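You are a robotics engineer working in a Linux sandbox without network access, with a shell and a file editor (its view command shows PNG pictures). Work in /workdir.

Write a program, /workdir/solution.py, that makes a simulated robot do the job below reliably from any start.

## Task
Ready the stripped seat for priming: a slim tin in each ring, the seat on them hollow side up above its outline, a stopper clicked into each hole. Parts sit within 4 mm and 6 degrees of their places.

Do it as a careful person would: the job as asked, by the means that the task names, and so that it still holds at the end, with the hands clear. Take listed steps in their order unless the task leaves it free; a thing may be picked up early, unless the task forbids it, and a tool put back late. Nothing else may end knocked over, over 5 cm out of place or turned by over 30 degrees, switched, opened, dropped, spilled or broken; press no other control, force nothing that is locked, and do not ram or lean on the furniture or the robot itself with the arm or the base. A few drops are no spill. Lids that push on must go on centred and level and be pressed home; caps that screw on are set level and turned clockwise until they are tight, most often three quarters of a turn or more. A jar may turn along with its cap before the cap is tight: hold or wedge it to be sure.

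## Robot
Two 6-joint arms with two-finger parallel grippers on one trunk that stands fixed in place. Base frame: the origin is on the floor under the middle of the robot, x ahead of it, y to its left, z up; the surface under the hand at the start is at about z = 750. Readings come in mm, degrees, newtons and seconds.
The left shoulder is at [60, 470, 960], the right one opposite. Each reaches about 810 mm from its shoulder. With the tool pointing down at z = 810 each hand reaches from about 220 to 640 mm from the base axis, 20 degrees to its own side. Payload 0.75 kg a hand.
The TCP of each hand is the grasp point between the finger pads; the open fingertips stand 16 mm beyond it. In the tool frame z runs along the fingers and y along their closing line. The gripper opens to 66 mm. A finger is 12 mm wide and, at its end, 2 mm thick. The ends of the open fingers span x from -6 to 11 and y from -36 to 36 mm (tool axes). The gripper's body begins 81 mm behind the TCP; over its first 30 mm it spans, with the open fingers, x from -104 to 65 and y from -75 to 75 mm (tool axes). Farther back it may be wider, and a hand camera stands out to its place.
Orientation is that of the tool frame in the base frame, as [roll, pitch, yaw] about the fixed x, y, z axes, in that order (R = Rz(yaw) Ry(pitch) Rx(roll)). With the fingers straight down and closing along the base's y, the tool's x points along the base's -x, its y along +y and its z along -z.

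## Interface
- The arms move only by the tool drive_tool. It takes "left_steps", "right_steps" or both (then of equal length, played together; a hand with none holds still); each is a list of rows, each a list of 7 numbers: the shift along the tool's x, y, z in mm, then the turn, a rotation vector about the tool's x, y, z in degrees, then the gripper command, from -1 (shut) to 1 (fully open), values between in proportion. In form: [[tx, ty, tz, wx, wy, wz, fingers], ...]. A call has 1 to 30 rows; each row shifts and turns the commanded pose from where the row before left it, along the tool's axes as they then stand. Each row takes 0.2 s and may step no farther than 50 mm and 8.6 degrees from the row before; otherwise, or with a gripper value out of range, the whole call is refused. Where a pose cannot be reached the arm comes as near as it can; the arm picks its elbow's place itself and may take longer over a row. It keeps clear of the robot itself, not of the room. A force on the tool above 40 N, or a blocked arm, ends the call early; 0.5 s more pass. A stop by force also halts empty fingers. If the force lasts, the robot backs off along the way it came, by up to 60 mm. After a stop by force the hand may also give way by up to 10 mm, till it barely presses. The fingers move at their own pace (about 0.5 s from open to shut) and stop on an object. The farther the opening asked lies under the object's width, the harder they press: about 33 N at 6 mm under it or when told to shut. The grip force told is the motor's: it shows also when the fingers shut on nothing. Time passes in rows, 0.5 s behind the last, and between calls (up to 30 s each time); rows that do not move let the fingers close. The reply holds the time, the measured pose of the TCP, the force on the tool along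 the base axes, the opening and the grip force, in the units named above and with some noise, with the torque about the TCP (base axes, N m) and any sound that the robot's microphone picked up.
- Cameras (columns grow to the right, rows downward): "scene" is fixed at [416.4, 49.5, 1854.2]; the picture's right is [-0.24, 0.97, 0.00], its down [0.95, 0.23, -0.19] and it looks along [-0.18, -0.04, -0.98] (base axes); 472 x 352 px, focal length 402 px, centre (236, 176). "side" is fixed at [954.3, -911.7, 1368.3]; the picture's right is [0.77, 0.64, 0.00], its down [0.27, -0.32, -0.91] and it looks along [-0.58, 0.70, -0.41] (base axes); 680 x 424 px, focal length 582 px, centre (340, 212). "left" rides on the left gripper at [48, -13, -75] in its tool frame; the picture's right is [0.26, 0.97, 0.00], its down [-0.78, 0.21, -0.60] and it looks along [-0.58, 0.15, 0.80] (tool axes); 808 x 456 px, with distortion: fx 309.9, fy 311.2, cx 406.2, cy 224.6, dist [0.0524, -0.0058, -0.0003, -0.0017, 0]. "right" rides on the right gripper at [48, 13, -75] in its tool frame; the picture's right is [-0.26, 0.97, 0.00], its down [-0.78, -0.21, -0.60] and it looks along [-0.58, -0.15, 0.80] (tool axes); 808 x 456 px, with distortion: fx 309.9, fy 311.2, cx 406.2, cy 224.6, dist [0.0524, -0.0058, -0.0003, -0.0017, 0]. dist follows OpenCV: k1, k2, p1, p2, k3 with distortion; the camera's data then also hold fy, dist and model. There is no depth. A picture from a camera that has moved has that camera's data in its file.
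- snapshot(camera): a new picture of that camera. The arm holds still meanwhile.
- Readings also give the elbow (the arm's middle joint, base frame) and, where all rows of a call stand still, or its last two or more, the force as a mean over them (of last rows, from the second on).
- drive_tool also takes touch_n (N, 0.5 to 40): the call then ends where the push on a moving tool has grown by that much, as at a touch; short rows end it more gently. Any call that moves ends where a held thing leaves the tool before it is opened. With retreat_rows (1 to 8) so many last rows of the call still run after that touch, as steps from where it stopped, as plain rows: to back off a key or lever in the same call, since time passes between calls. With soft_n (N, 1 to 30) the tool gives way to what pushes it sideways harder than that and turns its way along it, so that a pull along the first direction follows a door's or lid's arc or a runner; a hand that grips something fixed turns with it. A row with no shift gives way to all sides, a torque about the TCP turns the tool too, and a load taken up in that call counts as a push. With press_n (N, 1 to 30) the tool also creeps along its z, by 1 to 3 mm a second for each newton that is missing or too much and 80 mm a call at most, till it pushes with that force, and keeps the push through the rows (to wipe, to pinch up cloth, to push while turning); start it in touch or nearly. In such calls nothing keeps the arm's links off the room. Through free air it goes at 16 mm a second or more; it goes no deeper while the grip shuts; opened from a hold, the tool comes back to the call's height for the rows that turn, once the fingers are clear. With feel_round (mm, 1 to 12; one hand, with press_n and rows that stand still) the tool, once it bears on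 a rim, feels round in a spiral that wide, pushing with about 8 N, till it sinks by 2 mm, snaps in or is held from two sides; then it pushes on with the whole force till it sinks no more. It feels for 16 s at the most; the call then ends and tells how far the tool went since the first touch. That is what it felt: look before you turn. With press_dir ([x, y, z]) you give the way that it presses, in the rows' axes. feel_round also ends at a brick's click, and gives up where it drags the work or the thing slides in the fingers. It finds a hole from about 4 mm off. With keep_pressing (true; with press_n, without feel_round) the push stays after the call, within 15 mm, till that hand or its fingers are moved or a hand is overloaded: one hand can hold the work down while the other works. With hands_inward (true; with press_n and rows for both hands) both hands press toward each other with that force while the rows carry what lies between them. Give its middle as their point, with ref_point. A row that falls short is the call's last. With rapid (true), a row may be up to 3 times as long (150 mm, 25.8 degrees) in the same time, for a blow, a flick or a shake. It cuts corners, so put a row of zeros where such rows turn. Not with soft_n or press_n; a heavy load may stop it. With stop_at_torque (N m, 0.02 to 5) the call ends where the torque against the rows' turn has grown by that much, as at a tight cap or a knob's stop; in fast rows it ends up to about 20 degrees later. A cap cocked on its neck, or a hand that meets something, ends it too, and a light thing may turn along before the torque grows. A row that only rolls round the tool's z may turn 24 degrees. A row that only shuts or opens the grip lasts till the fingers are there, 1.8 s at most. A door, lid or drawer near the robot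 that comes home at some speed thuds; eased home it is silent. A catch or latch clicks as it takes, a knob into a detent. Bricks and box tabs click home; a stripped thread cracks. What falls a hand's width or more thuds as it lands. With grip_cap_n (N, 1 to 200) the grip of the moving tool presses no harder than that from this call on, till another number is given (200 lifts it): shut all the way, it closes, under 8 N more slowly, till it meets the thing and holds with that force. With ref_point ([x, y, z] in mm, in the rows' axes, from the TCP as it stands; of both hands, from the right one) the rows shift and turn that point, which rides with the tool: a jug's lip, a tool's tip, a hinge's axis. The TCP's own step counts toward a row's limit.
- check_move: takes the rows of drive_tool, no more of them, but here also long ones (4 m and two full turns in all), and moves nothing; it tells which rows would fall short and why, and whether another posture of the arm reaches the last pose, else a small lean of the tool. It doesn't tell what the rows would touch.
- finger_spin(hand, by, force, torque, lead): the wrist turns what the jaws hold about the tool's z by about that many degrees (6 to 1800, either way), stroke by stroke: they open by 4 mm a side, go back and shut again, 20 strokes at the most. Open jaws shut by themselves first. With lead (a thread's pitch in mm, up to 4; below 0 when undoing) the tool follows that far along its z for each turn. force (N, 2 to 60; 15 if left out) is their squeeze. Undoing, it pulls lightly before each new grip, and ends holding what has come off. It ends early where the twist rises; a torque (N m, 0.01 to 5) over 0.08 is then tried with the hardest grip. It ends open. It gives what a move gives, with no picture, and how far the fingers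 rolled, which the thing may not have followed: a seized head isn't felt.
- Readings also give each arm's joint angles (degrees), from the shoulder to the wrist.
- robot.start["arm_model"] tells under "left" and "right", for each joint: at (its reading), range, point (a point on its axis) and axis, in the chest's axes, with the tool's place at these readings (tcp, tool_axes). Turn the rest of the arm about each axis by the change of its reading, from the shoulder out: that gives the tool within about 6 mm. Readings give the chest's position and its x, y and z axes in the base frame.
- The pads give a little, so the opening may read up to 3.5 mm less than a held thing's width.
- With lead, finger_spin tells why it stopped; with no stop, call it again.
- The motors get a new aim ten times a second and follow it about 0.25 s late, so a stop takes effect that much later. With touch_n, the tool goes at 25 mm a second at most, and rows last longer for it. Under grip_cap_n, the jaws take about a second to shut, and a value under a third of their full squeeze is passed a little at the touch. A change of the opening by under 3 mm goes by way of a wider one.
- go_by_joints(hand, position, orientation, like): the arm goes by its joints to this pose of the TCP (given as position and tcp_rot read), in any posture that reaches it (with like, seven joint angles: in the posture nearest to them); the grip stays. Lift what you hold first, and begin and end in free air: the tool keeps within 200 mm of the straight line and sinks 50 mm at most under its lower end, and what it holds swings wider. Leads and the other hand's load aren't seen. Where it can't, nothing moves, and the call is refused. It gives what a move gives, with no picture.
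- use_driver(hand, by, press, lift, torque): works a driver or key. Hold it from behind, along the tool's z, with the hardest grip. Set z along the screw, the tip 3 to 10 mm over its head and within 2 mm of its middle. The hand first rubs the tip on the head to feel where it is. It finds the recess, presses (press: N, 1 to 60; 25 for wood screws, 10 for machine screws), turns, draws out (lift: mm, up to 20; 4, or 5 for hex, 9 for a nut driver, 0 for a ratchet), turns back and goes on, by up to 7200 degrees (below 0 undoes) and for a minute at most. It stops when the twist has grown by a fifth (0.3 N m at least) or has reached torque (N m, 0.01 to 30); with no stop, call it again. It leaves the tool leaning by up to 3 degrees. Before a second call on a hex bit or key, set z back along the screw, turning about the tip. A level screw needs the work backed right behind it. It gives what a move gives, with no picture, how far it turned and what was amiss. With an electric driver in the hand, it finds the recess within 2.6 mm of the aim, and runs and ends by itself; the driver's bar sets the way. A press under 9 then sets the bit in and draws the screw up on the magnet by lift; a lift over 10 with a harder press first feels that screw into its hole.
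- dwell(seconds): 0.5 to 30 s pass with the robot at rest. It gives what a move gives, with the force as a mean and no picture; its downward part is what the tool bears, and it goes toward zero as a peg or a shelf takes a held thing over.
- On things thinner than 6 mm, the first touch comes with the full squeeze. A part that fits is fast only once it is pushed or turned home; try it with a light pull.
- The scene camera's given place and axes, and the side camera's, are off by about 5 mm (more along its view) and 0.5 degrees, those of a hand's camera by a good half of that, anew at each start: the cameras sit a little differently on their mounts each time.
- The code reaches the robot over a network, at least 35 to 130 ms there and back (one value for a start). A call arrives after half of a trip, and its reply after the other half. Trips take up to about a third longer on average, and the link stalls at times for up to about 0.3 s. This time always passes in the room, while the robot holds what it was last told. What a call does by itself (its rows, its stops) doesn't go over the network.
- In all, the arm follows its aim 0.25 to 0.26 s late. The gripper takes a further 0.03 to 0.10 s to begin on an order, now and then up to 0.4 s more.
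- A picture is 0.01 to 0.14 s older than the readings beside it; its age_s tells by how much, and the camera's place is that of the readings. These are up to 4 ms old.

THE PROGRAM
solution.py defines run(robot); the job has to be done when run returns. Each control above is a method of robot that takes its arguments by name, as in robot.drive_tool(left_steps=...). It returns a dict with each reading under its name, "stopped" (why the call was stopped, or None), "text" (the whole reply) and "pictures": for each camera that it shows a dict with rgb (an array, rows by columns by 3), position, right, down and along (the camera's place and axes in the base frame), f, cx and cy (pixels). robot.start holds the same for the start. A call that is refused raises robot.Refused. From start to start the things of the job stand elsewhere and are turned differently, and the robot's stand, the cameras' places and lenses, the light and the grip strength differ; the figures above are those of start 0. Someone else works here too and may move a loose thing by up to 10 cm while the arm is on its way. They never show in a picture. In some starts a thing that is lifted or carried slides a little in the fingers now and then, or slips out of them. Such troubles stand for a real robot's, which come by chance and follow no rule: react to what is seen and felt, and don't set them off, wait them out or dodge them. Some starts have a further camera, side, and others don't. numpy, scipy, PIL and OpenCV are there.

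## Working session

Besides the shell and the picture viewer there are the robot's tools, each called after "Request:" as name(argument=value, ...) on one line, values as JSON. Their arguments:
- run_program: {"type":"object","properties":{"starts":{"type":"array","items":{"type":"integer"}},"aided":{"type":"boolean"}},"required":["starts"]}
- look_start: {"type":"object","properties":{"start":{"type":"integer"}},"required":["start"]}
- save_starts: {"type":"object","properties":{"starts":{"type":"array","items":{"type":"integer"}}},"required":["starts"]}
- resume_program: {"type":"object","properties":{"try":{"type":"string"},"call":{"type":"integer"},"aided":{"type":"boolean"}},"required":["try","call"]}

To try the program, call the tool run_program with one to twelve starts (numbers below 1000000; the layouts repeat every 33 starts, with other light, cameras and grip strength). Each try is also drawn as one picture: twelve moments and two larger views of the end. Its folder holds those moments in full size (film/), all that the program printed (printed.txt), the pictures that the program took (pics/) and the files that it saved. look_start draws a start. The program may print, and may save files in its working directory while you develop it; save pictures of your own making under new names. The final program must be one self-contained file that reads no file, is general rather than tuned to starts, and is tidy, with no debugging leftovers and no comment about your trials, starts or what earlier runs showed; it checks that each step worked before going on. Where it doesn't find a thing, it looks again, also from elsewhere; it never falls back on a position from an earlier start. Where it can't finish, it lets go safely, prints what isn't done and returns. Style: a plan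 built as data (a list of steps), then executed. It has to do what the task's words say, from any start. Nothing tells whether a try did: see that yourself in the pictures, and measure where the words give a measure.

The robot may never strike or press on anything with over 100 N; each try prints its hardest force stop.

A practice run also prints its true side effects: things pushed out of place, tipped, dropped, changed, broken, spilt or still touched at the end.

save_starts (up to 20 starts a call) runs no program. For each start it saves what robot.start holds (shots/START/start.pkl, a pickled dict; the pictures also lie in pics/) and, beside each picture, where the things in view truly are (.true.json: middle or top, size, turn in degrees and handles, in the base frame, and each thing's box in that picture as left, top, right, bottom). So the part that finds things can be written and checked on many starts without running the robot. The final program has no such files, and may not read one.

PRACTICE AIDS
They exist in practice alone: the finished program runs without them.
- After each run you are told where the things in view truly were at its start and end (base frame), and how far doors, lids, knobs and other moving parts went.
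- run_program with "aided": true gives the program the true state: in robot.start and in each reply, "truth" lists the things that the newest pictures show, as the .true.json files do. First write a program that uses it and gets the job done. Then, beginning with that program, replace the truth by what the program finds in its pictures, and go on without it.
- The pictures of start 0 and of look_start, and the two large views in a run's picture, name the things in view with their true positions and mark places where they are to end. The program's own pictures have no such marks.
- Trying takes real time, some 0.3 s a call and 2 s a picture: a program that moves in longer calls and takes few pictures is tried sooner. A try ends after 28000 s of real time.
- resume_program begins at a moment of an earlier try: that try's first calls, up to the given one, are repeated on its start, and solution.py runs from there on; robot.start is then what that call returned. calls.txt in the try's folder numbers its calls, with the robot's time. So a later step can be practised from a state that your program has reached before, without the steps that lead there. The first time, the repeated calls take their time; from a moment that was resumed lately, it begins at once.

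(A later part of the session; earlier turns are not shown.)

```bash
cd /workdir; cat > lst.py <<'E'
import json,glob,pickle
for s in range(33):
    T={}
    for f in glob.glob(f'shots/{s}/pics/*.true.json'):
        for t in json.load(open(f))['things']:
            if t['name'] in('stripped seat','slim tin','masking stopper','spraying board') or True:
                T[(t['name'],tuple(t['centre']))]=t
    st=pickle.load(open(f'shots/{s}/start.pkl','rb'))
    print('==',s,list(st['pictures']),st['left_position'],st['right_position'],st['chest position'], st['pictures']['scene']['position'],st['pictures']['scene']['f'])
    for k in sorted(T):
        t=T[k]
        if t['name'] in('stripped seat','slim tin','masking stopper','spraying board'):
            print('   ',t['name'],t['centre'],t.get('size'),t.get('yaw'),t.get('tilt'))
    print('   others',sorted({k[0] for k in T}-{'stripped seat','slim tin','masking stopper','spraying board'}))
E
python3 lst.py
```

```text
== 0 ['scene', 'right', 'left', 'side'] [319.4, 154.4, 1031.8] [277.1, -85.1, 1059.4] [0.3, 0.0, 960.1] [ 416.4   49.5 1854.2] 402.3
    masking stopper [295.0, -353.0, 763.0] [14.0, 14.0, 26.0] -82.0 0
    masking stopper [327.0, -367.0, 763.0] [14.0, 14.0, 26.0] 31.0 0
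    masking stopper [395.0, -113.0, 772.0] [14.0, 14.0, 26.0] 161.0 0
    slim tin [281.0, -109.0, 805.0] [56.0, 56.0, 92.0] -52.0 0
    slim tin [458.0, -18.0, 805.0] [56.0, 56.0, 92.0] 84.0 0
    spraying board [372.0, 120.0, 759.0] [840.0, 220.0, 19.0] -90.0 0
    stripped seat [372.0, 377.0, 767.0] [308.0, 189.0, 16.0] -90.0 0
   others ['cordless drill', 'cordless drill gear slider', 'cordless drill reversing slider', 'cordless drill trigger', 'cordless drill wire brush', 'cotton rag', 'flat screwdriver', 'sanding block', 'wire brush']
== 1 ['scene', 'right', 'left', 'side'] [371.1, 243.3, 1022.6] [340.9, -95.1, 1035.3] [-0.1, 0.0, 960.0] [ 356.   -28.4 1807.9] 343.8
    masking stopper [392.0, 30.0, 772.0] [14.0, 14.0, 26.0] -142.0 0
    masking stopper [396.0, -40.0, 772.0] [14.0, 14.0, 26.0] -108.0 0
    masking stopper [578.0, 5.0, 772.0] [14.0, 14.0, 26.0] -95.0 0
    slim tin [486.0, -263.0, 805.0] [56.0, 56.0, 92.0] -127.0 0
    slim tin [539.0, -132.0, 805.0] [56.0, 56.0, 92.0] -140.0 0
    spraying board [472.0, 70.0, 759.0] [840.0, 220.0, 19.0] -90.0 0
    stripped seat [442.0, 309.0, 767.0] [308.0, 189.0, 16.0] -106.0 0
   others ['cordless drill wire brush', 'cotton rag', 'flat screwdriver', 'rusty bolt', 'rusty nut', 'rusty washer', 'sanding block', 'wire brush']
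== 2 ['scene', 'right', 'left', 'side'] [337.0, 108.5, 998.1] [317.6, -157.2, 1060.1] [-0.1, -0.2, 960.0] [ 601.4 -186.2 1815.5] 432.3
    masking stopper [302.0, -245.0, 763.0] [14.0, 14.0, 26.0] -43.0 0
    masking stopper [446.0, -72.0, 772.0] [14.0, 14.0, 26.0] 53.0 0
    masking stopper [473.0, -151.0, 772.0] [14.0, 14.0, 26.0] -167.0 0
    slim tin [338.0, 15.0, 805.0] [56.0, 56.0, 92.0] 46.0 0
    slim tin [464.0, -427.0, 800.0] [56.0, 56.0, 92.0] 30.0 12
    spraying board [422.0, 20.0, 759.0] [840.0, 220.0, 19.0] -90.0 0
    stripped seat [422.0, 277.0, 767.0] [308.0, 189.0, 16.0] -90.0 0
   others ['cordless drill', 'cordless drill gear slider', 'cordless drill reversing slider', 'cordless drill trigger', 'cordless drill wire brush', 'cotton rag', 'flat screwdriver', 'sanding block', 'wire brush']
== 3 ['scene', 'right', 'left', 'side'] [318.5, 154.8, 1064.5] [311.9, -168.3, 1088.4] [-0.1, -0.1, 959.8] [ 402.3  174.5 2188.5] 483.6
    masking stopper [304.0, -64.0, 763.0] [14.0, 14.0, 26.0] -131.0 0
    masking stopper [347.0, -382.0, 763.0] [14.0, 14.0, 26.0] 57.0 0
    masking stopper [483.0, -197.0, 772.0] [14.0, 14.0, 26.0] 118.0 0
    slim tin [416.0, -329.0, 805.0] [56.0, 56.0, 92.0] -136.0 0
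    slim tin [468.0, -134.0, 805.0] [56.0, 56.0, 92.0] -117.0 0
    spraying board [422.0, 70.0, 759.0] [840.0, 220.0, 19.0] -90.0 0
    stripped seat [422.0, 327.0, 767.0] [308.0, 189.0, 16.0] -90.0 0
   others ['cordless drill gear slider', 'cordless drill wire brush', 'cotton rag', 'sanding block', 'wire brush']
== 4 ['scene', 'right', 'left', 'side'] [343.3, 88.2, 1021.3] [361.8, -209.2, 1059.4] [-0.1, -0.0, 960.1] [ 454.8  -69.9 1823.4] 438.6
    masking stopper [415.0, -233.0, 772.0] [14.0, 14.0, 26.0] -23.0 0
    masking stopper [416.0, -143.0, 772.0] [14.0, 14.0, 26.0] 72.0 0
    masking stopper [488.0, -148.0, 772.0] [14.0, 14.0, 26.0] -123.0 0
    slim tin [453.0, -42.0, 805.0] [56.0, 56.0, 92.0] -94.0 0
    slim tin [524.0, -385.0, 805.0] [56.0, 56.0, 92.0] -152.0 0
    spraying board [522.0, -30.0, 759.0] [840.0, 220.0, 19.0] -90.0 0
    stripped seat [522.0, 227.0, 767.0] [308.0, 189.0, 16.0] -90.0 0
   others ['sanding block', 'wire brush']
== 5 ['scene', 'right', 'left', 'side'] [353.4, 12.4, 957.9] [359.9, -390.7, 996.6] [0.1, 0.2, 960.0] [ 706.3 -204.6 2157.8] 483.6
    masking stopper [370.0, -92.0, 772.0] [14.0, 14.0, 26.0] -177.0 0
    masking stopper [390.0, -226.0, 772.0] [14.0, 14.0, 26.0] -71.0 0
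    masking stopper [414.0, -311.0, 772.0] [14.0, 14.0, 26.0] -17.0 0
    slim tin [363.0, -470.0, 796.0] [56.0, 56.0, 92.0] -79.0 0
    slim tin [455.0, -445.0, 796.0] [56.0, 56.0, 92.0] 170.0 0
    spraying board [422.0, 20.0, 759.0] [840.0, 220.0, 19.0] -90.0 0
    stripped seat [399.0, 249.0, 767.0] [308.0, 189.0, 16.0] 78.0 0
   others ['cordless drill', 'cordless drill gear slider', 'cordless drill trigger', 'flat screwdriver', 'hub cap', 'sanding block', 'steel parts dish', 'tricycle wheel', 'wire brush']
== 6 ['scene', 'right', 'left', 'side'] [328.3, 134.0, 1052.2] [318.6, -154.7, 1023.1] [-0.2, 0.0, 960.0] [ 608.3   39.1 1839.6] 412.7
    masking stopper [419.0, -117.0, 772.0] [14.0, 14.0, 26.0] 65.0 0
    masking stopper [444.0, -336.0, 772.0] [14.0, 14.0, 26.0] 93.0 0
    masking stopper [548.0, -101.0, 772.0] [14.0, 14.0, 26.0] -142.0 0
    slim tin [453.0, -518.0, 796.0] [56.0, 56.0, 92.0] -57.0 0
    slim tin [481.0, -129.0, 805.0] [56.0, 56.0, 92.0] -111.0 0
    spraying board [472.0, -30.0, 759.0] [840.0, 220.0, 19.0] -90.0 0
    stripped seat [472.0, 227.0, 767.0] [308.0, 189.0, 16.0] -90.0 0
   others ['flat screwdriver', 'sanding block', 'wire brush']
== 7 ['scene', 'right', 'left', 'side'] [368.6, 198.1, 1039.6] [362.1, -669.8, 981.5] [-0.1, 0.1, 960.2] [ 475.1   19.9 1987.5] 483.6
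    masking stopper [389.0, 123.0, 772.0] [14.0, 14.0, 26.0] 96.0 0
    masking stopper [434.0, -370.0, 763.0] [14.0, 14.0, 26.0] -101.0 0
    masking stopper [581.0, -137.0, 772.0] [14.0, 14.0, 26.0] 84.0 0
    slim tin [479.0, -167.0, 805.0] [56.0, 56.0, 92.0] -111.0 0
    slim tin [526.0, -331.0, 800.0] [56.0, 56.0, 92.0] 121.0 11
    spraying board [472.0, 120.0, 759.0] [840.0, 220.0, 19.0] -90.0 0
    stripped seat [472.0, 378.0, 767.0] [308.0, 189.0, 16.0] -90.0 0
   others ['cordless drill', 'cordless drill gear slider', 'cordless drill reversing slider', 'cordless drill trigger', 'cotton rag', 'sanding block']
== 8 ['scene', 'right', 'left', 'side'] [336.6, 109.0, 1001.5] [319.8, -151.6, 1038.1] [0.1, 0.2, 960.1] [ 660.2 -191.2 1886.4] 356.4
    masking stopper [468.0, -235.0, 772.0] [14.0, 14.0, 26.0] 100.0 0
    masking stopper [573.0, -187.0, 772.0] [14.0, 14.0, 26.0] -162.0 0
    masking stopper [624.0, -154.0, 772.0] [14.0, 14.0, 26.0] -127.0 0
    slim tin [470.0, -104.0, 805.0] [56.0, 56.0, 92.0] -96.0 0
    slim tin [550.0, -435.0, 796.0] [56.0, 56.0, 92.0] -132.0 0
    spraying board [572.0, 70.0, 759.0] [840.0, 220.0, 19.0] -90.0 0
    stripped seat [568.0, 428.0, 767.0] [308.0, 189.0, 16.0] 94.0 0
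   others []
== 9 ['scene', 'right', 'left', 'side'] [333.9, 117.0, 994.5] [310.6, -730.7, 973.2] [0.0, 0.2, 959.9] [ 660.1  175.3 1975.7] 474.4
    masking stopper [486.0, 151.0, 772.0] [14.0, 14.0, 26.0] 41.0 0
    masking stopper [496.0, -367.0, 763.0] [14.0, 14.0, 26.0] -94.0 0
    masking stopper [588.0, -30.0, 772.0] [14.0, 14.0, 26.0] 173.0 0
    slim tin [567.0, -262.0, 805.0] [56.0, 56.0, 92.0] -90.0 0
    slim tin [585.0, -102.0, 805.0] [56.0, 56.0, 92.0] -42.0 0
    spraying board [522.0, 120.0, 759.0] [840.0, 220.0, 19.0] -90.0 0
    stripped seat [522.0, 378.0, 767.0] [308.0, 189.0, 16.0] -90.0 0
   others ['sanding block', 'wire brush']
== 10 ['scene', 'right', 'left', 'side'] [338.6, 102.4, 981.6] [329.0, -129.3, 987.5] [0.1, 0.0, 959.7] [ 556.5   79.8 1833.6] 461.4
    masking stopper [343.0, -455.0, 763.0] [14.0, 14.0, 26.0] -154.0 0
    masking stopper [381.0, -50.0, 772.0] [14.0, 14.0, 26.0] 50.0 0
    masking stopper [488.0, -207.0, 772.0] [14.0, 14.0, 26.0] -56.0 0
    slim tin [362.0, -159.0, 805.0] [56.0, 56.0, 92.0] -68.0 0
    slim tin [488.0, -286.0, 805.0] [56.0, 56.0, 92.0] -179.0 0
    spraying board [422.0, 20.0, 759.0] [840.0, 220.0, 19.0] -90.0 0
    stripped seat [423.0, 300.0, 767.0] [308.0, 189.0, 16.0] 91.0 0
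   others ['cordless drill', 'cordless drill gear slider', 'cordless drill reversing slider', 'cordless drill wire brush', 'cotton rag', 'flat screwdriver', 'rusty bolt', 'sanding block', 'wire brush']
== 11 ['scene', 'right', 'left', 'side'] [372.4, 190.5, 1015.6] [273.9, -95.5, 1081.2] [0.1, 0.2, 960.1] [ 500.3   92.6 1869.5] 433.0
    masking stopper [316.0, 96.0, 772.0] [14.0, 14.0, 26.0] 25.0 0
    masking stopper [381.0, -92.0, 772.0] [14.0, 14.0, 26.0] -157.0 0
    masking stopper [480.0, -405.0, 763.0] [14.0, 14.0, 26.0] 1.0 0
    slim tin [371.0, -11.0, 805.0] [56.0, 56.0, 92.0] -103.0 0
    slim tin [411.0, -425.0, 777.0] [56.0, 56.0, 92.0] 174.0 90
    spraying board [422.0, 70.0, 759.0] [840.0, 220.0, 19.0] -90.0 0
    stripped seat [422.0, 327.0, 767.0] [308.0, 189.0, 16.0] -90.0 0
   others ['battery pack', 'cordless drill', 'cordless drill gear slider', 'cordless drill reversing slider', 'cordless drill trigger', 'cotton rag', 'rusty bolt', 'sanding block', 'wire brush']
== 12 ['scene', 'right', 'left', 'side'] [321.4, 149.2, 1048.6] [356.2, -218.8, 990.2] [0.1, 0.0, 960.0] [  63.4  -48.2 1797.4] 472.9
    masking stopper [277.0, -122.0, 772.0] [14.0, 14.0, 26.0] -42.0 0
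    masking stopper [400.0, -97.0, 772.0] [14.0, 14.0, 26.0] 47.0 0
    masking stopper [408.0, 21.0, 772.0] [14.0, 14.0, 26.0] -87.0 0
    slim tin [354.0, -316.0, 805.0] [56.0, 56.0, 92.0] 57.0 0
    slim tin [366.0, -216.0, 805.0] [56.0, 56.0, 92.0] 144.0 0
    spraying board [372.0, 20.0, 759.0] [840.0, 220.0, 19.0] -90.0 0
    stripped seat [337.0, 303.0, 767.0] [308.0, 189.0, 16.0] -100.0 0
   others ['cordless drill', 'cordless drill gear slider', 'cordless drill wire brush', 'flat screwdriver', 'hub cap', 'lid', 'sanding block', 'tricycle wheel', 'wire brush']
== 13 ['scene', 'right', 'left', 'side'] [348.3, 63.9, 999.4] [394.0, -229.5, 1026.1] [-0.0, 0.1, 959.9] [ 527.6   43.  1843. ] 430.9
    masking stopper [457.0, -1.0, 772.0] [14.0, 14.0, 26.0] 136.0 0
    masking stopper [458.0, 38.0, 772.0] [14.0, 14.0, 26.0] 54.0 0
    masking stopper [518.0, -416.0, 763.0] [14.0, 14.0, 26.0] 67.0 0
    slim tin [525.0, -268.0, 805.0] [56.0, 56.0, 92.0] -50.0 0
    slim tin [539.0, -31.0, 805.0] [56.0, 56.0, 92.0] -44.0 0
    spraying board [522.0, 70.0, 759.0] [840.0, 220.0, 19.0] -90.0 0
    stripped seat [479.0, 257.0, 767.0] [308.0, 189.0, 16.0] 109.0 0
   others ['flat screwdriver', 'hub cap', 'sanding block', 'tricycle wheel', 'wire brush']
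== 14 ['scene', 'right', 'left', 'side'] [366.9, 254.6, 1012.0] [337.8, -105.1, 1002.3] [0.2, -0.0, 959.8] [ 230.   214.6 1791.8] 385.4
    masking stopper [354.0, -33.0, 763.0] [14.0, 14.0, 26.0] 60.0 0
    masking stopper [457.0, 38.0, 772.0] [14.0, 14.0, 26.0] -28.0 0
    masking stopper [555.0, -82.0, 772.0] [14.0, 14.0, 26.0] -96.0 0
    slim tin [402.0, -111.0, 805.0] [56.0, 56.0, 92.0] -177.0 0
    slim tin [524.0, -167.0, 805.0] [56.0, 56.0, 92.0] 53.0 0
    spraying board [472.0, 70.0, 759.0] [840.0, 220.0, 19.0] -90.0 0
    stripped seat [472.0, 327.0, 767.0] [308.0, 189.0, 16.0] -90.0 0
   others ['cordless drill wire brush', 'cotton rag', 'flat screwdriver', 'hub cap', 'rusty bolt', 'rusty nut', 'rusty washer', 'sanding block', 'wire brush']
== 15 ['scene', 'right', 'left', 'side'] [409.0, 338.1, 1035.1] [351.3, -42.1, 959.2] [0.1, -0.0, 960.0] [ 108.5 -149.7 1815.1] 399.4
    masking stopper [265.0, -114.0, 772.0] [14.0, 14.0, 26.0] -96.0 0
    masking stopper [352.0, -114.0, 772.0] [14.0, 14.0, 26.0] 31.0 0
    masking stopper [367.0, -326.0, 757.0] [14.0, 14.0, 26.0] 176.0 92
    slim tin [441.0, -191.0, 805.0] [56.0, 56.0, 92.0] 89.0 0
    slim tin [453.0, -107.0, 805.0] [56.0, 56.0, 92.0] 124.0 0
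    spraying board [372.0, 120.0, 759.0] [840.0, 220.0, 19.0] -90.0 0
    stripped seat [372.0, 378.0, 767.0] [308.0, 189.0, 16.0] -90.0 0
   others ['cordless drill trigger', 'cordless drill wire brush', 'cotton rag', 'flat screwdriver', 'hub cap', 'rusty bolt', 'rusty nut', 'sanding block', 'wire brush']
== 16 ['scene', 'right', 'left', 'side'] [373.1, 189.4, 1026.8] [330.7, -127.0, 1054.8] [-0.1, -0.0, 959.9] [ 554.5  224.8 1816.1] 471.7
    masking stopper [364.0, -415.0, 763.0] [14.0, 14.0, 26.0] -118.0 0
    masking stopper [424.0, -83.0, 772.0] [14.0, 14.0, 26.0] 51.0 0
    masking stopper [449.0, -310.0, 772.0] [14.0, 14.0, 26.0] 53.0 0
    slim tin [343.0, -158.0, 805.0] [56.0, 56.0, 92.0] 162.0 0
    slim tin [462.0, -188.0, 805.0] [56.0, 56.0, 92.0] 149.0 0
    spraying board [422.0, 70.0, 759.0] [840.0, 220.0, 19.0] -90.0 0
    stripped seat [422.0, 328.0, 767.0] [308.0, 189.0, 16.0] -90.0 0
   others ['cordless drill', 'cordless drill gear slider', 'cordless drill reversing slider', 'cordless drill trigger', 'cordless drill wire brush', 'cotton rag', 'rusty bolt', 'sanding block', 'wire brush']
== 17 ['scene', 'right', 'left', 'side'] [352.5, 32.0, 958.6] [483.9, -344.8, 988.6] [-0.1, -0.1, 960.0] [ 562.9 -445.6 2141.7] 483.6
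    masking stopper [297.0, -171.0, 763.0] [14.0, 14.0, 26.0] 162.0 0
    masking stopper [311.0, -422.0, 763.0] [14.0, 14.0, 26.0] 11.0 0
    masking stopper [443.0, -208.0, 772.0] [14.0, 14.0, 26.0] -57.0 0
    slim tin [370.0, -225.0, 805.0] [56.0, 56.0, 92.0] 7.0 0
    slim tin [404.0, -477.0, 796.0] [56.0, 56.0, 92.0] 33.0 0
    spraying board [422.0, 20.0, 759.0] [840.0, 220.0, 19.0] -90.0 0
    stripped seat [422.0, 277.0, 767.0] [308.0, 189.0, 16.0] -90.0 0
   others ['cordless drill wire brush', 'flat screwdriver', 'gloss paint tin', 'hub cap', 'lid', 'sanding block', 'steel parts dish', 'tricycle wheel', 'wire brush']
== 18 ['scene', 'right', 'left', 'side'] [342.9, 90.8, 1035.8] [385.7, -263.4, 995.0] [-0.1, -0.0, 960.1] [ 400.4 -265.9 2178.4] 464.3
    masking stopper [321.0, -358.0, 763.0] [14.0, 14.0, 26.0] 67.0 0
    masking stopper [373.0, -416.0, 763.0] [14.0, 14.0, 26.0] -47.0 0
    masking stopper [452.0, -47.0, 772.0] [14.0, 14.0, 26.0] -72.0 0
    slim tin [465.0, -175.0, 805.0] [56.0, 56.0, 92.0] 165.0 0
    slim tin [472.0, -348.0, 805.0] [56.0, 56.0, 92.0] -119.0 0
    spraying board [422.0, 70.0, 759.0] [840.0, 220.0, 19.0] -90.0 0
    stripped seat [422.0, 328.0, 767.0] [308.0, 189.0, 16.0] -90.0 0
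   others ['cordless drill gear slider', 'cordless drill wire brush', 'flat screwdriver', 'hub cap', 'lid', 'sanding block', 'steel parts dish', 'tricycle wheel', 'wire brush']
== 19 ['scene', 'right', 'left', 'side'] [359.5, 213.6, 1011.1] [341.8, -91.6, 986.0] [-0.0, 0.1, 960.0] [ 602.1  -44.7 1795.9] 468.8
    masking stopper [354.0, -418.0, 763.0] [14.0, 14.0, 26.0] 82.0 0
    masking stopper [389.0, -447.0, 763.0] [14.0, 14.0, 26.0] -177.0 0
    masking stopper [462.0, -20.0, 772.0] [14.0, 14.0, 26.0] 1.0 0
    slim tin [360.0, -72.0, 805.0] [56.0, 56.0, 92.0] 148.0 0
    slim tin [412.0, -204.0, 805.0] [56.0, 56.0, 92.0] 157.0 0
    spraying board [422.0, 20.0, 759.0] [840.0, 220.0, 19.0] -90.0 0
    stripped seat [398.0, 232.0, 767.0] [308.0, 189.0, 16.0] 82.0 0
   others ['cordless drill gear slider', 'cordless drill trigger', 'cordless drill wire brush', 'cotton rag', 'flat screwdriver', 'rusty bolt', 'rusty nut', 'sanding block', 'wire brush']
== 20 ['scene', 'right', 'left', 'side'] [281.2, 69.8, 1063.0] [309.7, -172.6, 1087.5] [-0.1, -0.1, 960.0] [ 591.2 -262.4 1828.2] 347.8
    masking stopper [442.0, -386.0, 772.0] [14.0, 14.0, 26.0] -23.0 0
    masking stopper [466.0, -487.0, 763.0] [14.0, 14.0, 26.0] 28.0 0
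    masking stopper [524.0, -66.0, 772.0] [14.0, 14.0, 26.0] -167.0 0
    slim tin [443.0, -120.0, 805.0] [56.0, 56.0, 92.0] -35.0 0
    slim tin [515.0, -308.0, 805.0] [56.0, 56.0, 92.0] 167.0 0
    spraying board [522.0, -30.0, 759.0] [840.0, 220.0, 19.0] -90.0 0
    stripped seat [477.0, 256.0, 767.0] [308.0, 189.0, 16.0] 101.0 0
   others []
== 21 ['scene', 'right', 'left', 'side'] [264.8, 118.3, 1079.1] [260.4, -128.1, 1085.5] [-0.1, -0.2, 960.0] [ 628.2  210.3 1824.7] 433.3
    masking stopper [450.0, -235.0, 772.0] [14.0, 14.0, 26.0] 76.0 0
    masking stopper [507.0, -3.0, 772.0] [14.0, 14.0, 26.0] 34.0 0
    masking stopper [588.0, -426.0, 763.0] [14.0, 14.0, 26.0] 61.0 0
    slim tin [421.0, -355.0, 805.0] [56.0, 56.0, 92.0] 8.0 0
    slim tin [560.0, -327.0, 805.0] [56.0, 56.0, 92.0] 93.0 0
    spraying board [522.0, 20.0, 759.0] [840.0, 220.0, 19.0] -90.0 0
    stripped seat [522.0, 278.0, 767.0] [308.0, 189.0, 16.0] -90.0 0
   others []
== 22 ['scene', 'right', 'left', 'side'] [323.1, 145.5, 1053.7] [335.4, -113.0, 1014.4] [-0.0, 0.0, 959.9] [ 676.5 -149.4 1802.3] 343.5
    masking stopper [421.0, -21.0, 772.0] [14.0, 14.0, 26.0] 159.0 0
    masking stopper [498.0, -4.0, 766.0] [14.0, 14.0, 26.0] -32.0 92
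    masking stopper [521.0, -103.0, 766.0] [14.0, 14.0, 26.0] -12.0 92
    slim tin [454.0, -163.0, 805.0] [56.0, 56.0, 92.0] -63.0 0
    slim tin [535.0, -334.0, 805.0] [56.0, 56.0, 92.0] -21.0 0
    spraying board [522.0, 70.0, 759.0] [840.0, 220.0, 19.0] -90.0 0
    stripped seat [494.0, 376.0, 767.0] [308.0, 189.0, 16.0] 95.0 0
   others ['wire brush']
== 23 ['scene', 'right', 'left', 'side'] [324.1, 143.8, 1049.7] [367.3, -199.8, 992.5] [-0.0, 0.2, 959.9] [ 621.9  144.3 2246.4] 483.6
    masking stopper [363.0, -374.0, 763.0] [14.0, 14.0, 26.0] 112.0 0
    masking stopper [370.0, -261.0, 772.0] [14.0, 14.0, 26.0] -65.0 0
    masking stopper [581.0, -166.0, 772.0] [14.0, 14.0, 26.0] 93.0 0
    slim tin [497.0, -179.0, 805.0] [56.0, 56.0, 92.0] 31.0 0
    slim tin [520.0, -420.0, 796.0] [56.0, 56.0, 92.0] 115.0 0
    spraying board [472.0, 70.0, 759.0] [840.0, 220.0, 19.0] -90.0 0
    stripped seat [447.0, 394.0, 767.0] [308.0, 189.0, 16.0] -87.0 0
   others ['cordless drill wire brush', 'flat screwdriver', 'hub cap', 'sanding block', 'tricycle wheel', 'wire brush']
== 24 ['scene', 'right', 'left', 'side'] [333.2, 121.7, 1044.1] [295.6, -744.8, 987.7] [-0.0, -0.0, 960.1] [  80.7   66.  1933.9] 462.4
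    masking stopper [481.0, -215.0, 772.0] [14.0, 14.0, 26.0] -32.0 0
    masking stopper [574.0, -347.0, 772.0] [14.0, 14.0, 26.0] 165.0 0
    masking stopper [652.0, -247.0, 772.0] [14.0, 14.0, 26.0] -82.0 0
    slim tin [576.0, -443.0, 796.0] [56.0, 56.0, 92.0] -8.0 0
    slim tin [630.0, -162.0, 805.0] [56.0, 56.0, 92.0] 92.0 0
    spraying board [572.0, 70.0, 759.0] [840.0, 220.0, 19.0] -90.0 0
    stripped seat [572.0, 327.0, 767.0] [308.0, 189.0, 16.0] -90.0 0
   others []
== 25 ['scene', 'right', 'left', 'side'] [349.0, 56.2, 959.0] [390.1, -333.9, 987.7] [-0.1, -0.1, 959.9] [ 739.2 -158.3 1889.4] 432.1
    masking stopper [469.0, -255.0, 772.0] [14.0, 14.0, 26.0] -163.0 0
    masking stopper [554.0, -321.0, 772.0] [14.0, 14.0, 26.0] 43.0 0
    masking stopper [563.0, -260.0, 772.0] [14.0, 14.0, 26.0] 102.0 0
    slim tin [523.0, -10.0, 805.0] [56.0, 56.0, 92.0] 29.0 0
    slim tin [549.0, -532.0, 777.0] [56.0, 56.0, 92.0] -179.0 90
    spraying board [572.0, -30.0, 759.0] [840.0, 220.0, 19.0] -90.0 0
    stripped seat [570.0, 307.0, 767.0] [308.0, 189.0, 16.0] -90.0 0
   others ['hub cap', 'sanding block', 'wire brush']
== 26 ['scene', 'right', 'left', 'side'] [331.3, 125.8, 1007.5] [354.4, -222.8, 1058.9] [-0.1, 0.1, 959.9] [ 597.7  188.4 1823.7] 397.1
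    masking stopper [425.0, -8.0, 772.0] [14.0, 14.0, 26.0] 47.0 0
    masking stopper [433.0, -237.0, 772.0] [14.0, 14.0, 26.0] 96.0 0
    masking stopper [509.0, -99.0, 772.0] [14.0, 14.0, 26.0] 140.0 0
    slim tin [511.0, -242.0, 805.0] [56.0, 56.0, 92.0] -52.0 0
    slim tin [532.0, -345.0, 805.0] [56.0, 56.0, 92.0] -132.0 0
    spraying board [522.0, 70.0, 759.0] [840.0, 220.0, 19.0] -90.0 0
    stripped seat [522.0, 327.0, 767.0] [308.0, 189.0, 16.0] -90.0 0
   others ['sanding block', 'wire brush']
== 27 ['scene', 'right', 'left', 'side'] [340.6, 97.5, 1023.2] [381.6, -258.1, 985.1] [-0.1, 0.1, 960.0] [ 552.    25.1 1861. ] 367.8
    masking stopper [319.0, -181.0, 772.0] [14.0, 14.0, 26.0] 21.0 0
    masking stopper [339.0, -117.0, 772.0] [14.0, 14.0, 26.0] 108.0 0
    masking stopper [362.0, -191.0, 772.0] [14.0, 14.0, 26.0] 93.0 0
    slim tin [419.0, -74.0, 805.0] [56.0, 56.0, 92.0] -66.0 0
    slim tin [444.0, -475.0, 796.0] [56.0, 56.0, 92.0] -125.0 0
    spraying board [422.0, 20.0, 759.0] [840.0, 220.0, 19.0] -90.0 0
    stripped seat [422.0, 278.0, 767.0] [308.0, 189.0, 16.0] -90.0 0
   others ['cordless drill gear slider', 'cordless drill wire brush', 'cotton rag', 'flat screwdriver', 'hub cap', 'lid', 'sanding block', 'tricycle wheel', 'wire brush']
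== 28 ['scene', 'right', 'left', 'side'] [357.4, 217.5, 1050.7] [284.8, -57.3, 1071.3] [0.0, -0.1, 960.0] [ 521.4  369.9 1815.1] 381.8
    masking stopper [376.0, 24.0, 772.0] [14.0, 14.0, 26.0] -99.0 0
    masking stopper [402.0, -126.0, 772.0] [14.0, 14.0, 26.0] -178.0 0
    masking stopper [464.0, -299.0, 772.0] [14.0, 14.0, 26.0] -32.0 0
    slim tin [427.0, -374.0, 796.0] [56.0, 56.0, 92.0] -132.0 0
    slim tin [464.0, -180.0, 805.0] [56.0, 56.0, 92.0] 48.0 0
    spraying board [472.0, 120.0, 759.0] [840.0, 220.0, 19.0] -90.0 0
    stripped seat [472.0, 378.0, 767.0] [308.0, 189.0, 16.0] -90.0 0
   others ['cordless drill gear slider', 'cotton rag', 'sanding block']
== 29 ['scene', 'right', 'left', 'side'] [269.4, 107.9, 1072.7] [338.5, -103.0, 1008.2] [0.0, -0.1, 960.0] [ 581.3  217.3 1830.3] 460.0
    masking stopper [272.0, -111.0, 772.0] [14.0, 14.0, 26.0] -40.0 0
    masking stopper [390.0, -95.0, 772.0] [14.0, 14.0, 26.0] -88.0 0
    masking stopper [439.0, -432.0, 763.0] [14.0, 14.0, 26.0] -101.0 0
    slim tin [369.0, 55.0, 805.0] [56.0, 56.0, 92.0] 160.0 0
    slim tin [427.0, -174.0, 805.0] [56.0, 56.0, 92.0] 132.0 0
    spraying board [372.0, 20.0, 759.0] [840.0, 220.0, 19.0] -90.0 0
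    stripped seat [334.0, 324.0, 767.0] [308.0, 189.0, 16.0] 96.0 0
   others ['cordless drill', 'cordless drill gear slider', 'cordless drill reversing slider', 'cordless drill trigger', 'cordless drill wire brush', 'flat screwdriver', 'hub cap', 'sanding block', 'wire brush']
== 30 ['scene', 'right', 'left', 'side'] [323.3, 266.0, 1074.0] [289.2, -19.9, 1036.3] [-0.1, 0.0, 960.0] [ 480.5  318.4 1875.9] 449.9
    masking stopper [253.0, -323.0, 763.0] [14.0, 14.0, 26.0] 93.0 0
    masking stopper [291.0, -116.0, 772.0] [14.0, 14.0, 26.0] -31.0 0
    masking stopper [445.0, -9.0, 772.0] [14.0, 14.0, 26.0] -89.0 0
    slim tin [271.0, -31.0, 805.0] [56.0, 56.0, 92.0] 4.0 0
    slim tin [405.0, -432.0, 796.0] [56.0, 56.0, 92.0] -33.0 0
    spraying board [372.0, 70.0, 759.0] [840.0, 220.0, 19.0] -90.0 0
    stripped seat [341.0, 394.0, 767.0] [308.0, 189.0, 16.0] -101.0 0
   others ['cordless drill', 'cordless drill gear slider', 'cordless drill trigger', 'cordless drill wire brush', 'cotton rag', 'flat screwdriver', 'rusty bolt', 'sanding block', 'wire brush']
== 31 ['scene', 'right', 'left', 'side'] [361.9, 210.0, 1012.9] [327.6, -134.6, 1021.5] [0.2, -0.0, 960.1] [ 641.1  124.5 1791.6] 433.9
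    masking stopper [376.0, -21.0, 772.0] [14.0, 14.0, 26.0] -86.0 0
    masking stopper [463.0, -267.0, 772.0] [14.0, 14.0, 26.0] -4.0 0
    masking stopper [520.0, -219.0, 772.0] [14.0, 14.0, 26.0] 7.0 0
    slim tin [530.0, -108.0, 805.0] [56.0, 56.0, 92.0] -131.0 0
    slim tin [537.0, 38.0, 805.0] [56.0, 56.0, 92.0] 167.0 0
    spraying board [472.0, 120.0, 759.0] [840.0, 220.0, 19.0] -90.0 0
    stripped seat [455.0, 385.0, 767.0] [308.0, 189.0, 16.0] -95.0 0
   others ['cordless drill', 'cordless drill gear slider', 'cordless drill reversing slider', 'cotton rag', 'flat screwdriver', 'hub cap', 'sanding block', 'wire brush']
== 32 ['scene', 'right', 'left', 'side'] [276.5, 88.5, 1053.5] [272.5, -99.3, 1066.8] [-0.1, 0.0, 960.0] [ 628.7  107.6 1827.1] 412.3
    masking stopper [393.0, -58.0, 772.0] [14.0, 14.0, 26.0] 23.0 0
    masking stopper [448.0, -229.0, 772.0] [14.0, 14.0, 26.0] 149.0 0
    masking stopper [484.0, -82.0, 772.0] [14.0, 14.0, 26.0] -75.0 0
    slim tin [452.0, -325.0, 801.0] [56.0, 56.0, 92.0] -156.0 12
    slim tin [463.0, 166.0, 805.0] [56.0, 56.0, 92.0] 101.0 0
    spraying board [472.0, 120.0, 759.0] [840.0, 220.0, 19.0] -90.0 0
    stripped seat [455.0, 380.0, 767.0] [308.0, 189.0, 16.0] -90.0 0
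   others []
```

```bash
cd /workdir; mkdir -p v; cat > mont.py <<'E'
import cv2,sys,numpy as np
def mont(files,cols,out,scale=1.0,labels=None):
    ims=[]
    for i,f in enumerate(files):
        im=cv2.imread(f) if isinstance(f,str) else f.copy()
        if scale!=1: im=cv2.resize(im,None,fx=scale,fy=scale,interpolation=cv2.INTER_CUBIC if scale>1 else cv2.INTER_AREA)
        l=labels[i] if labels else (f[-28:] if isinstance(f,str) else str(i))
        cv2.putText(im,str(l),(4,14),0,0.45,(0,255,255),1)
        ims.append(im)
    h=max(i.shape[0] for i in ims);w=max(i.shape[1] for i in ims)
    rows=(len(ims)+cols-1)//cols
    M=np.zeros((rows*h,cols*w,3),np.uint8)
    for i,im in enumerate(ims):
        M[i//cols*h:i//cols*h+im.shape[0],i%cols*w:i%cols*w+im.shape[1]]=im
    cv2.imwrite(out,M)
if __name__=='__main__':
    mont(sys.argv[4:],int(sys.argv[2]),sys.argv[1],float(sys.argv[3]))
E
python3 mont.py v/a.png 4 1 $(for i in $(seq 0 11); do echo shots/$i/pics/000_scene.png; done)
python3 mont.py v/b.png 2 1 shots/0/pics/000_left.png shots/0/pics/000_right.png shots/5/pics/000_left.png shots/5/pics/000_right.png shots/11/pics/000_left.png shots/11/pics/000_right.png
```

```text
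(no output)
```

View /workdir/v/a.png

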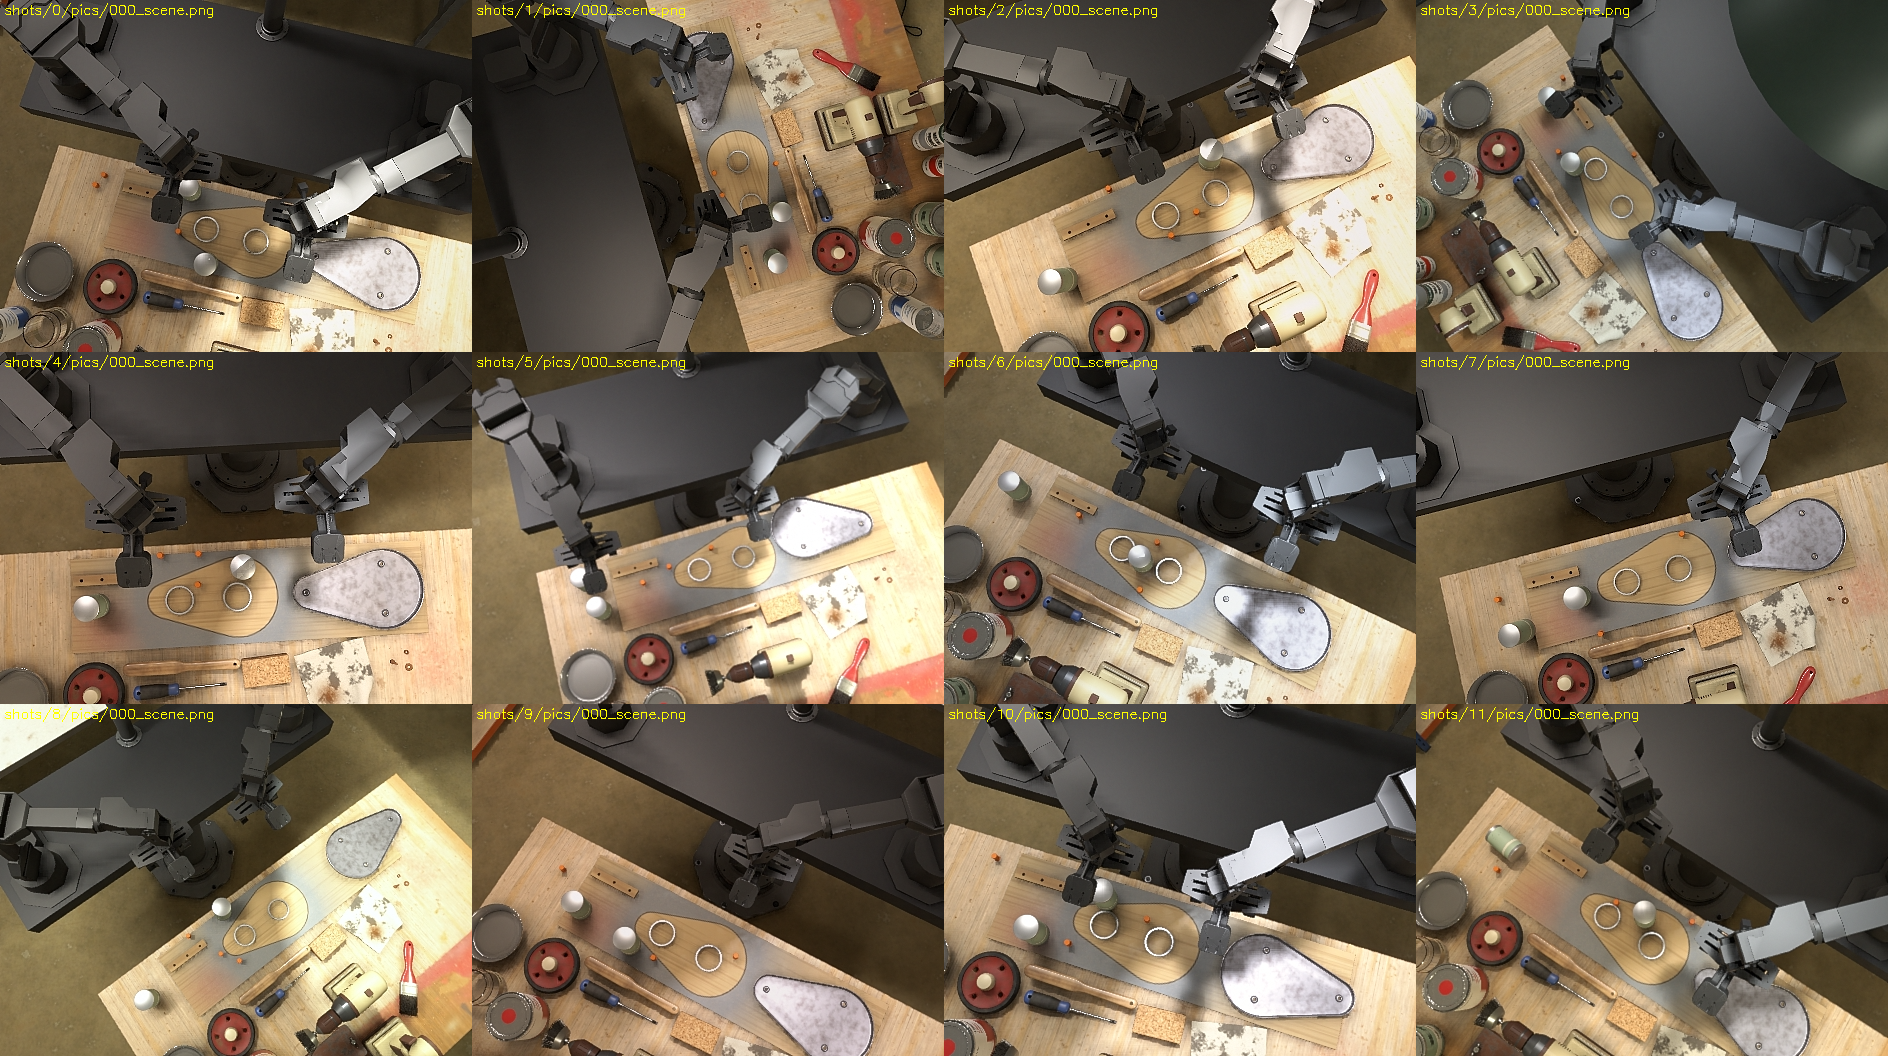

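View /workdir/v/b.png

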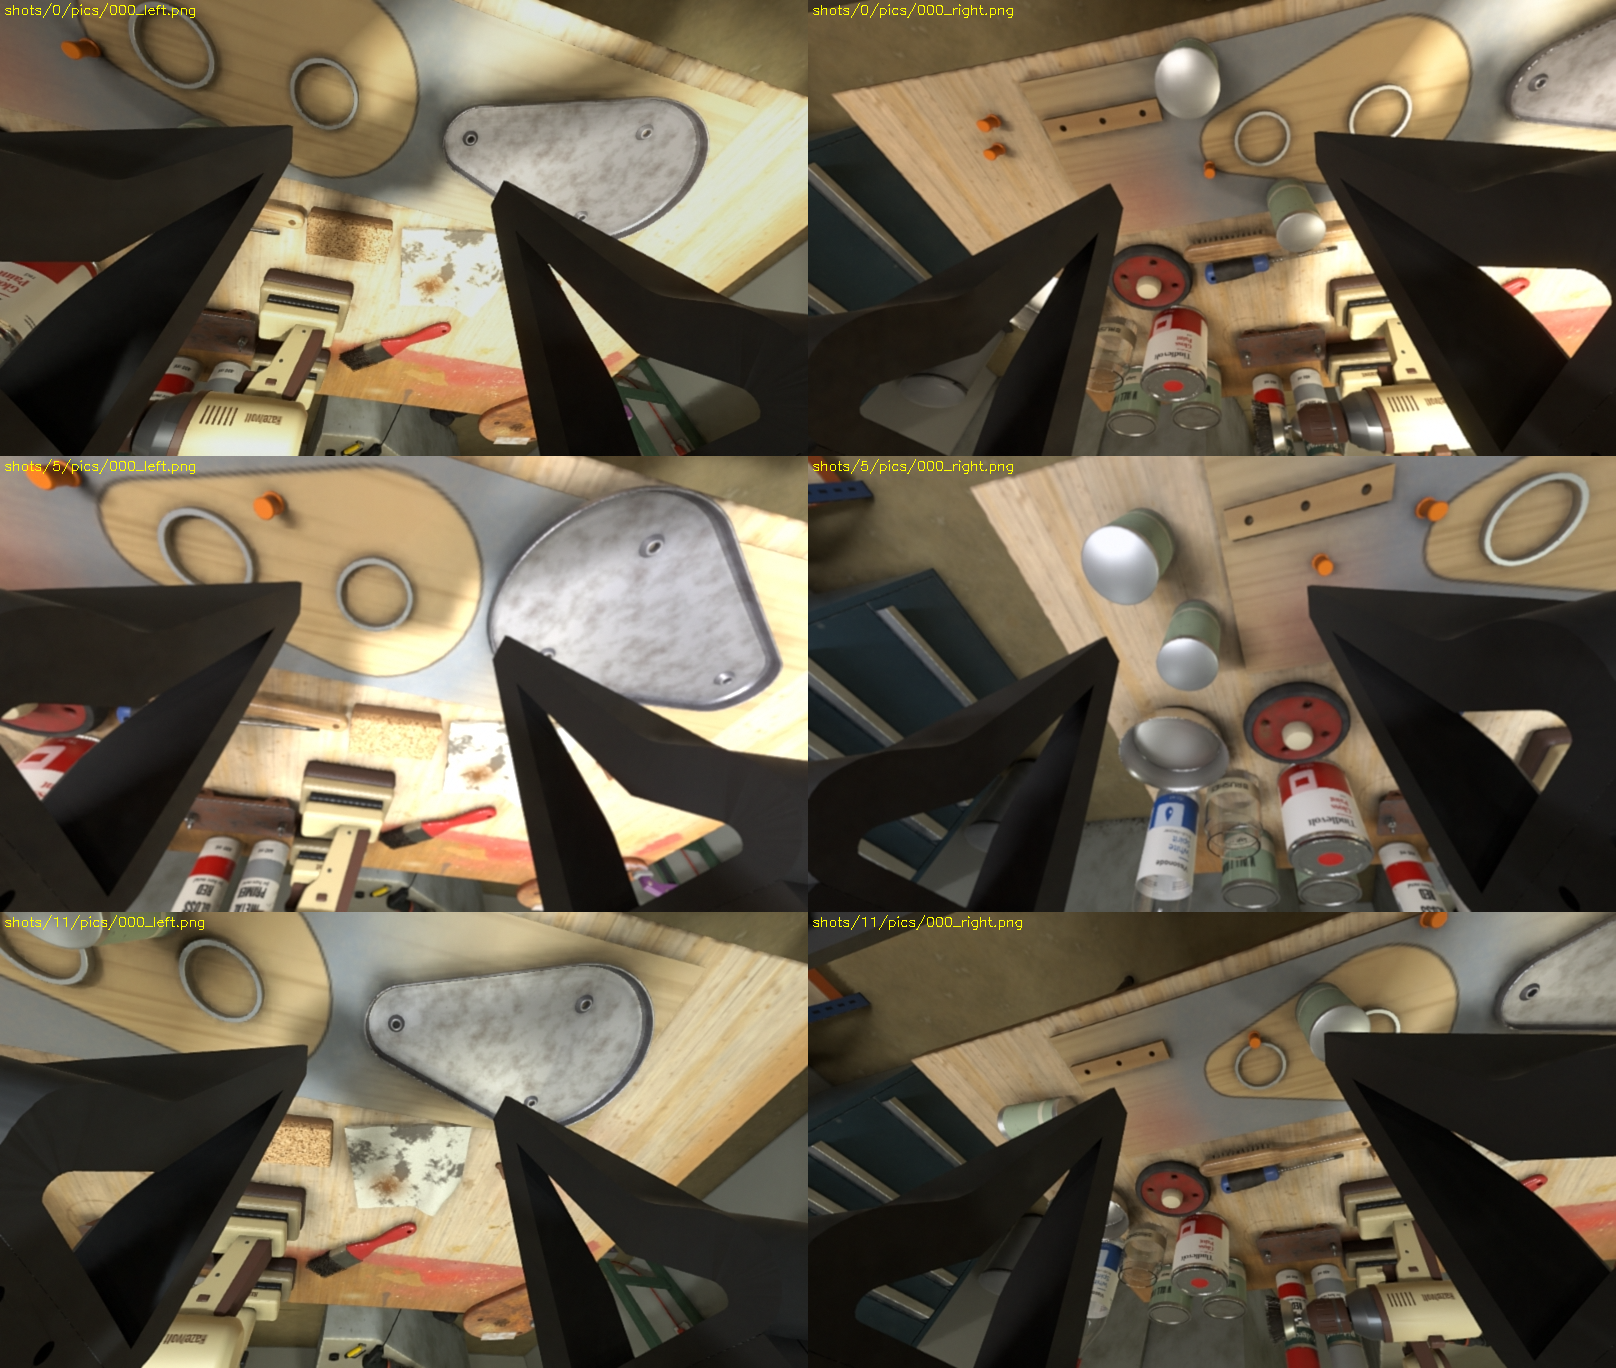

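Request:
look_start(start=5)

```text
clock: 0.0
left_position: [353.4, 12.4, 957.9]
left_tcp_rot: [179.2, -0.5, 179.9]
left_wrist_force: [-0.5, 0.3, -0.7]
left_wrist_torque: [-0.03, 0.0, 0.03]
left_width: 65.9
left_finger_force: 0.1
left_joint angles: [57.3, 42.8, 0.0, 43.7, 0.1, 94.5, 57.2]
left_elbow: [191.1, 261.8, 1138.6]
right_position: [359.9, -390.7, 996.6]
right_tcp_rot: [-179.9, -0.5, -179.9]
right_wrist_force: [-0.2, 0.0, 0.3]
right_wrist_torque: [0.01, 0.03, 0.01]
right_width: 66.0
right_finger_force: 0.0
right_joint angles: [14.8, -7.5, 0.0, 110.8, 0.0, 77.3, 14.6]
right_elbow: [80.4, -464.5, 1265.6]
chest position: [0.1, 0.2, 960.0]
chest axes: [[1.0, 0.0, 0.0], [0.0, 1.0, 0.0], [0.0, 0.0, 1.0]]
pictures: runs/003_start5/pics/000_scene.png, runs/003_start5/pics/000_right.png, runs/003_start5/pics/000_left.png, runs/003_start5/pics/000_side.png
```

```bash
cd /workdir; python3 mont.py v/a.png 2 1 runs/003_start5/pics/000_*.png
python3 - <<'E'
import cv2
ims=[]
for s,box in [(5,(470,10,808,290)),(11,(340,30,680,230)),(0,(420,70,740,260))]:
    im=cv2.imread(f'shots/{s}/pics/000_left.png')[box[1]:box[3],box[0]:box[2]]
    ims.append(cv2.resize(im,None,fx=2.7,fy=2.7,interpolation=cv2.INTER_CUBIC))
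from mont import mont
mont(ims,2,'v/b.png')
E
```

```text
(no output)
```

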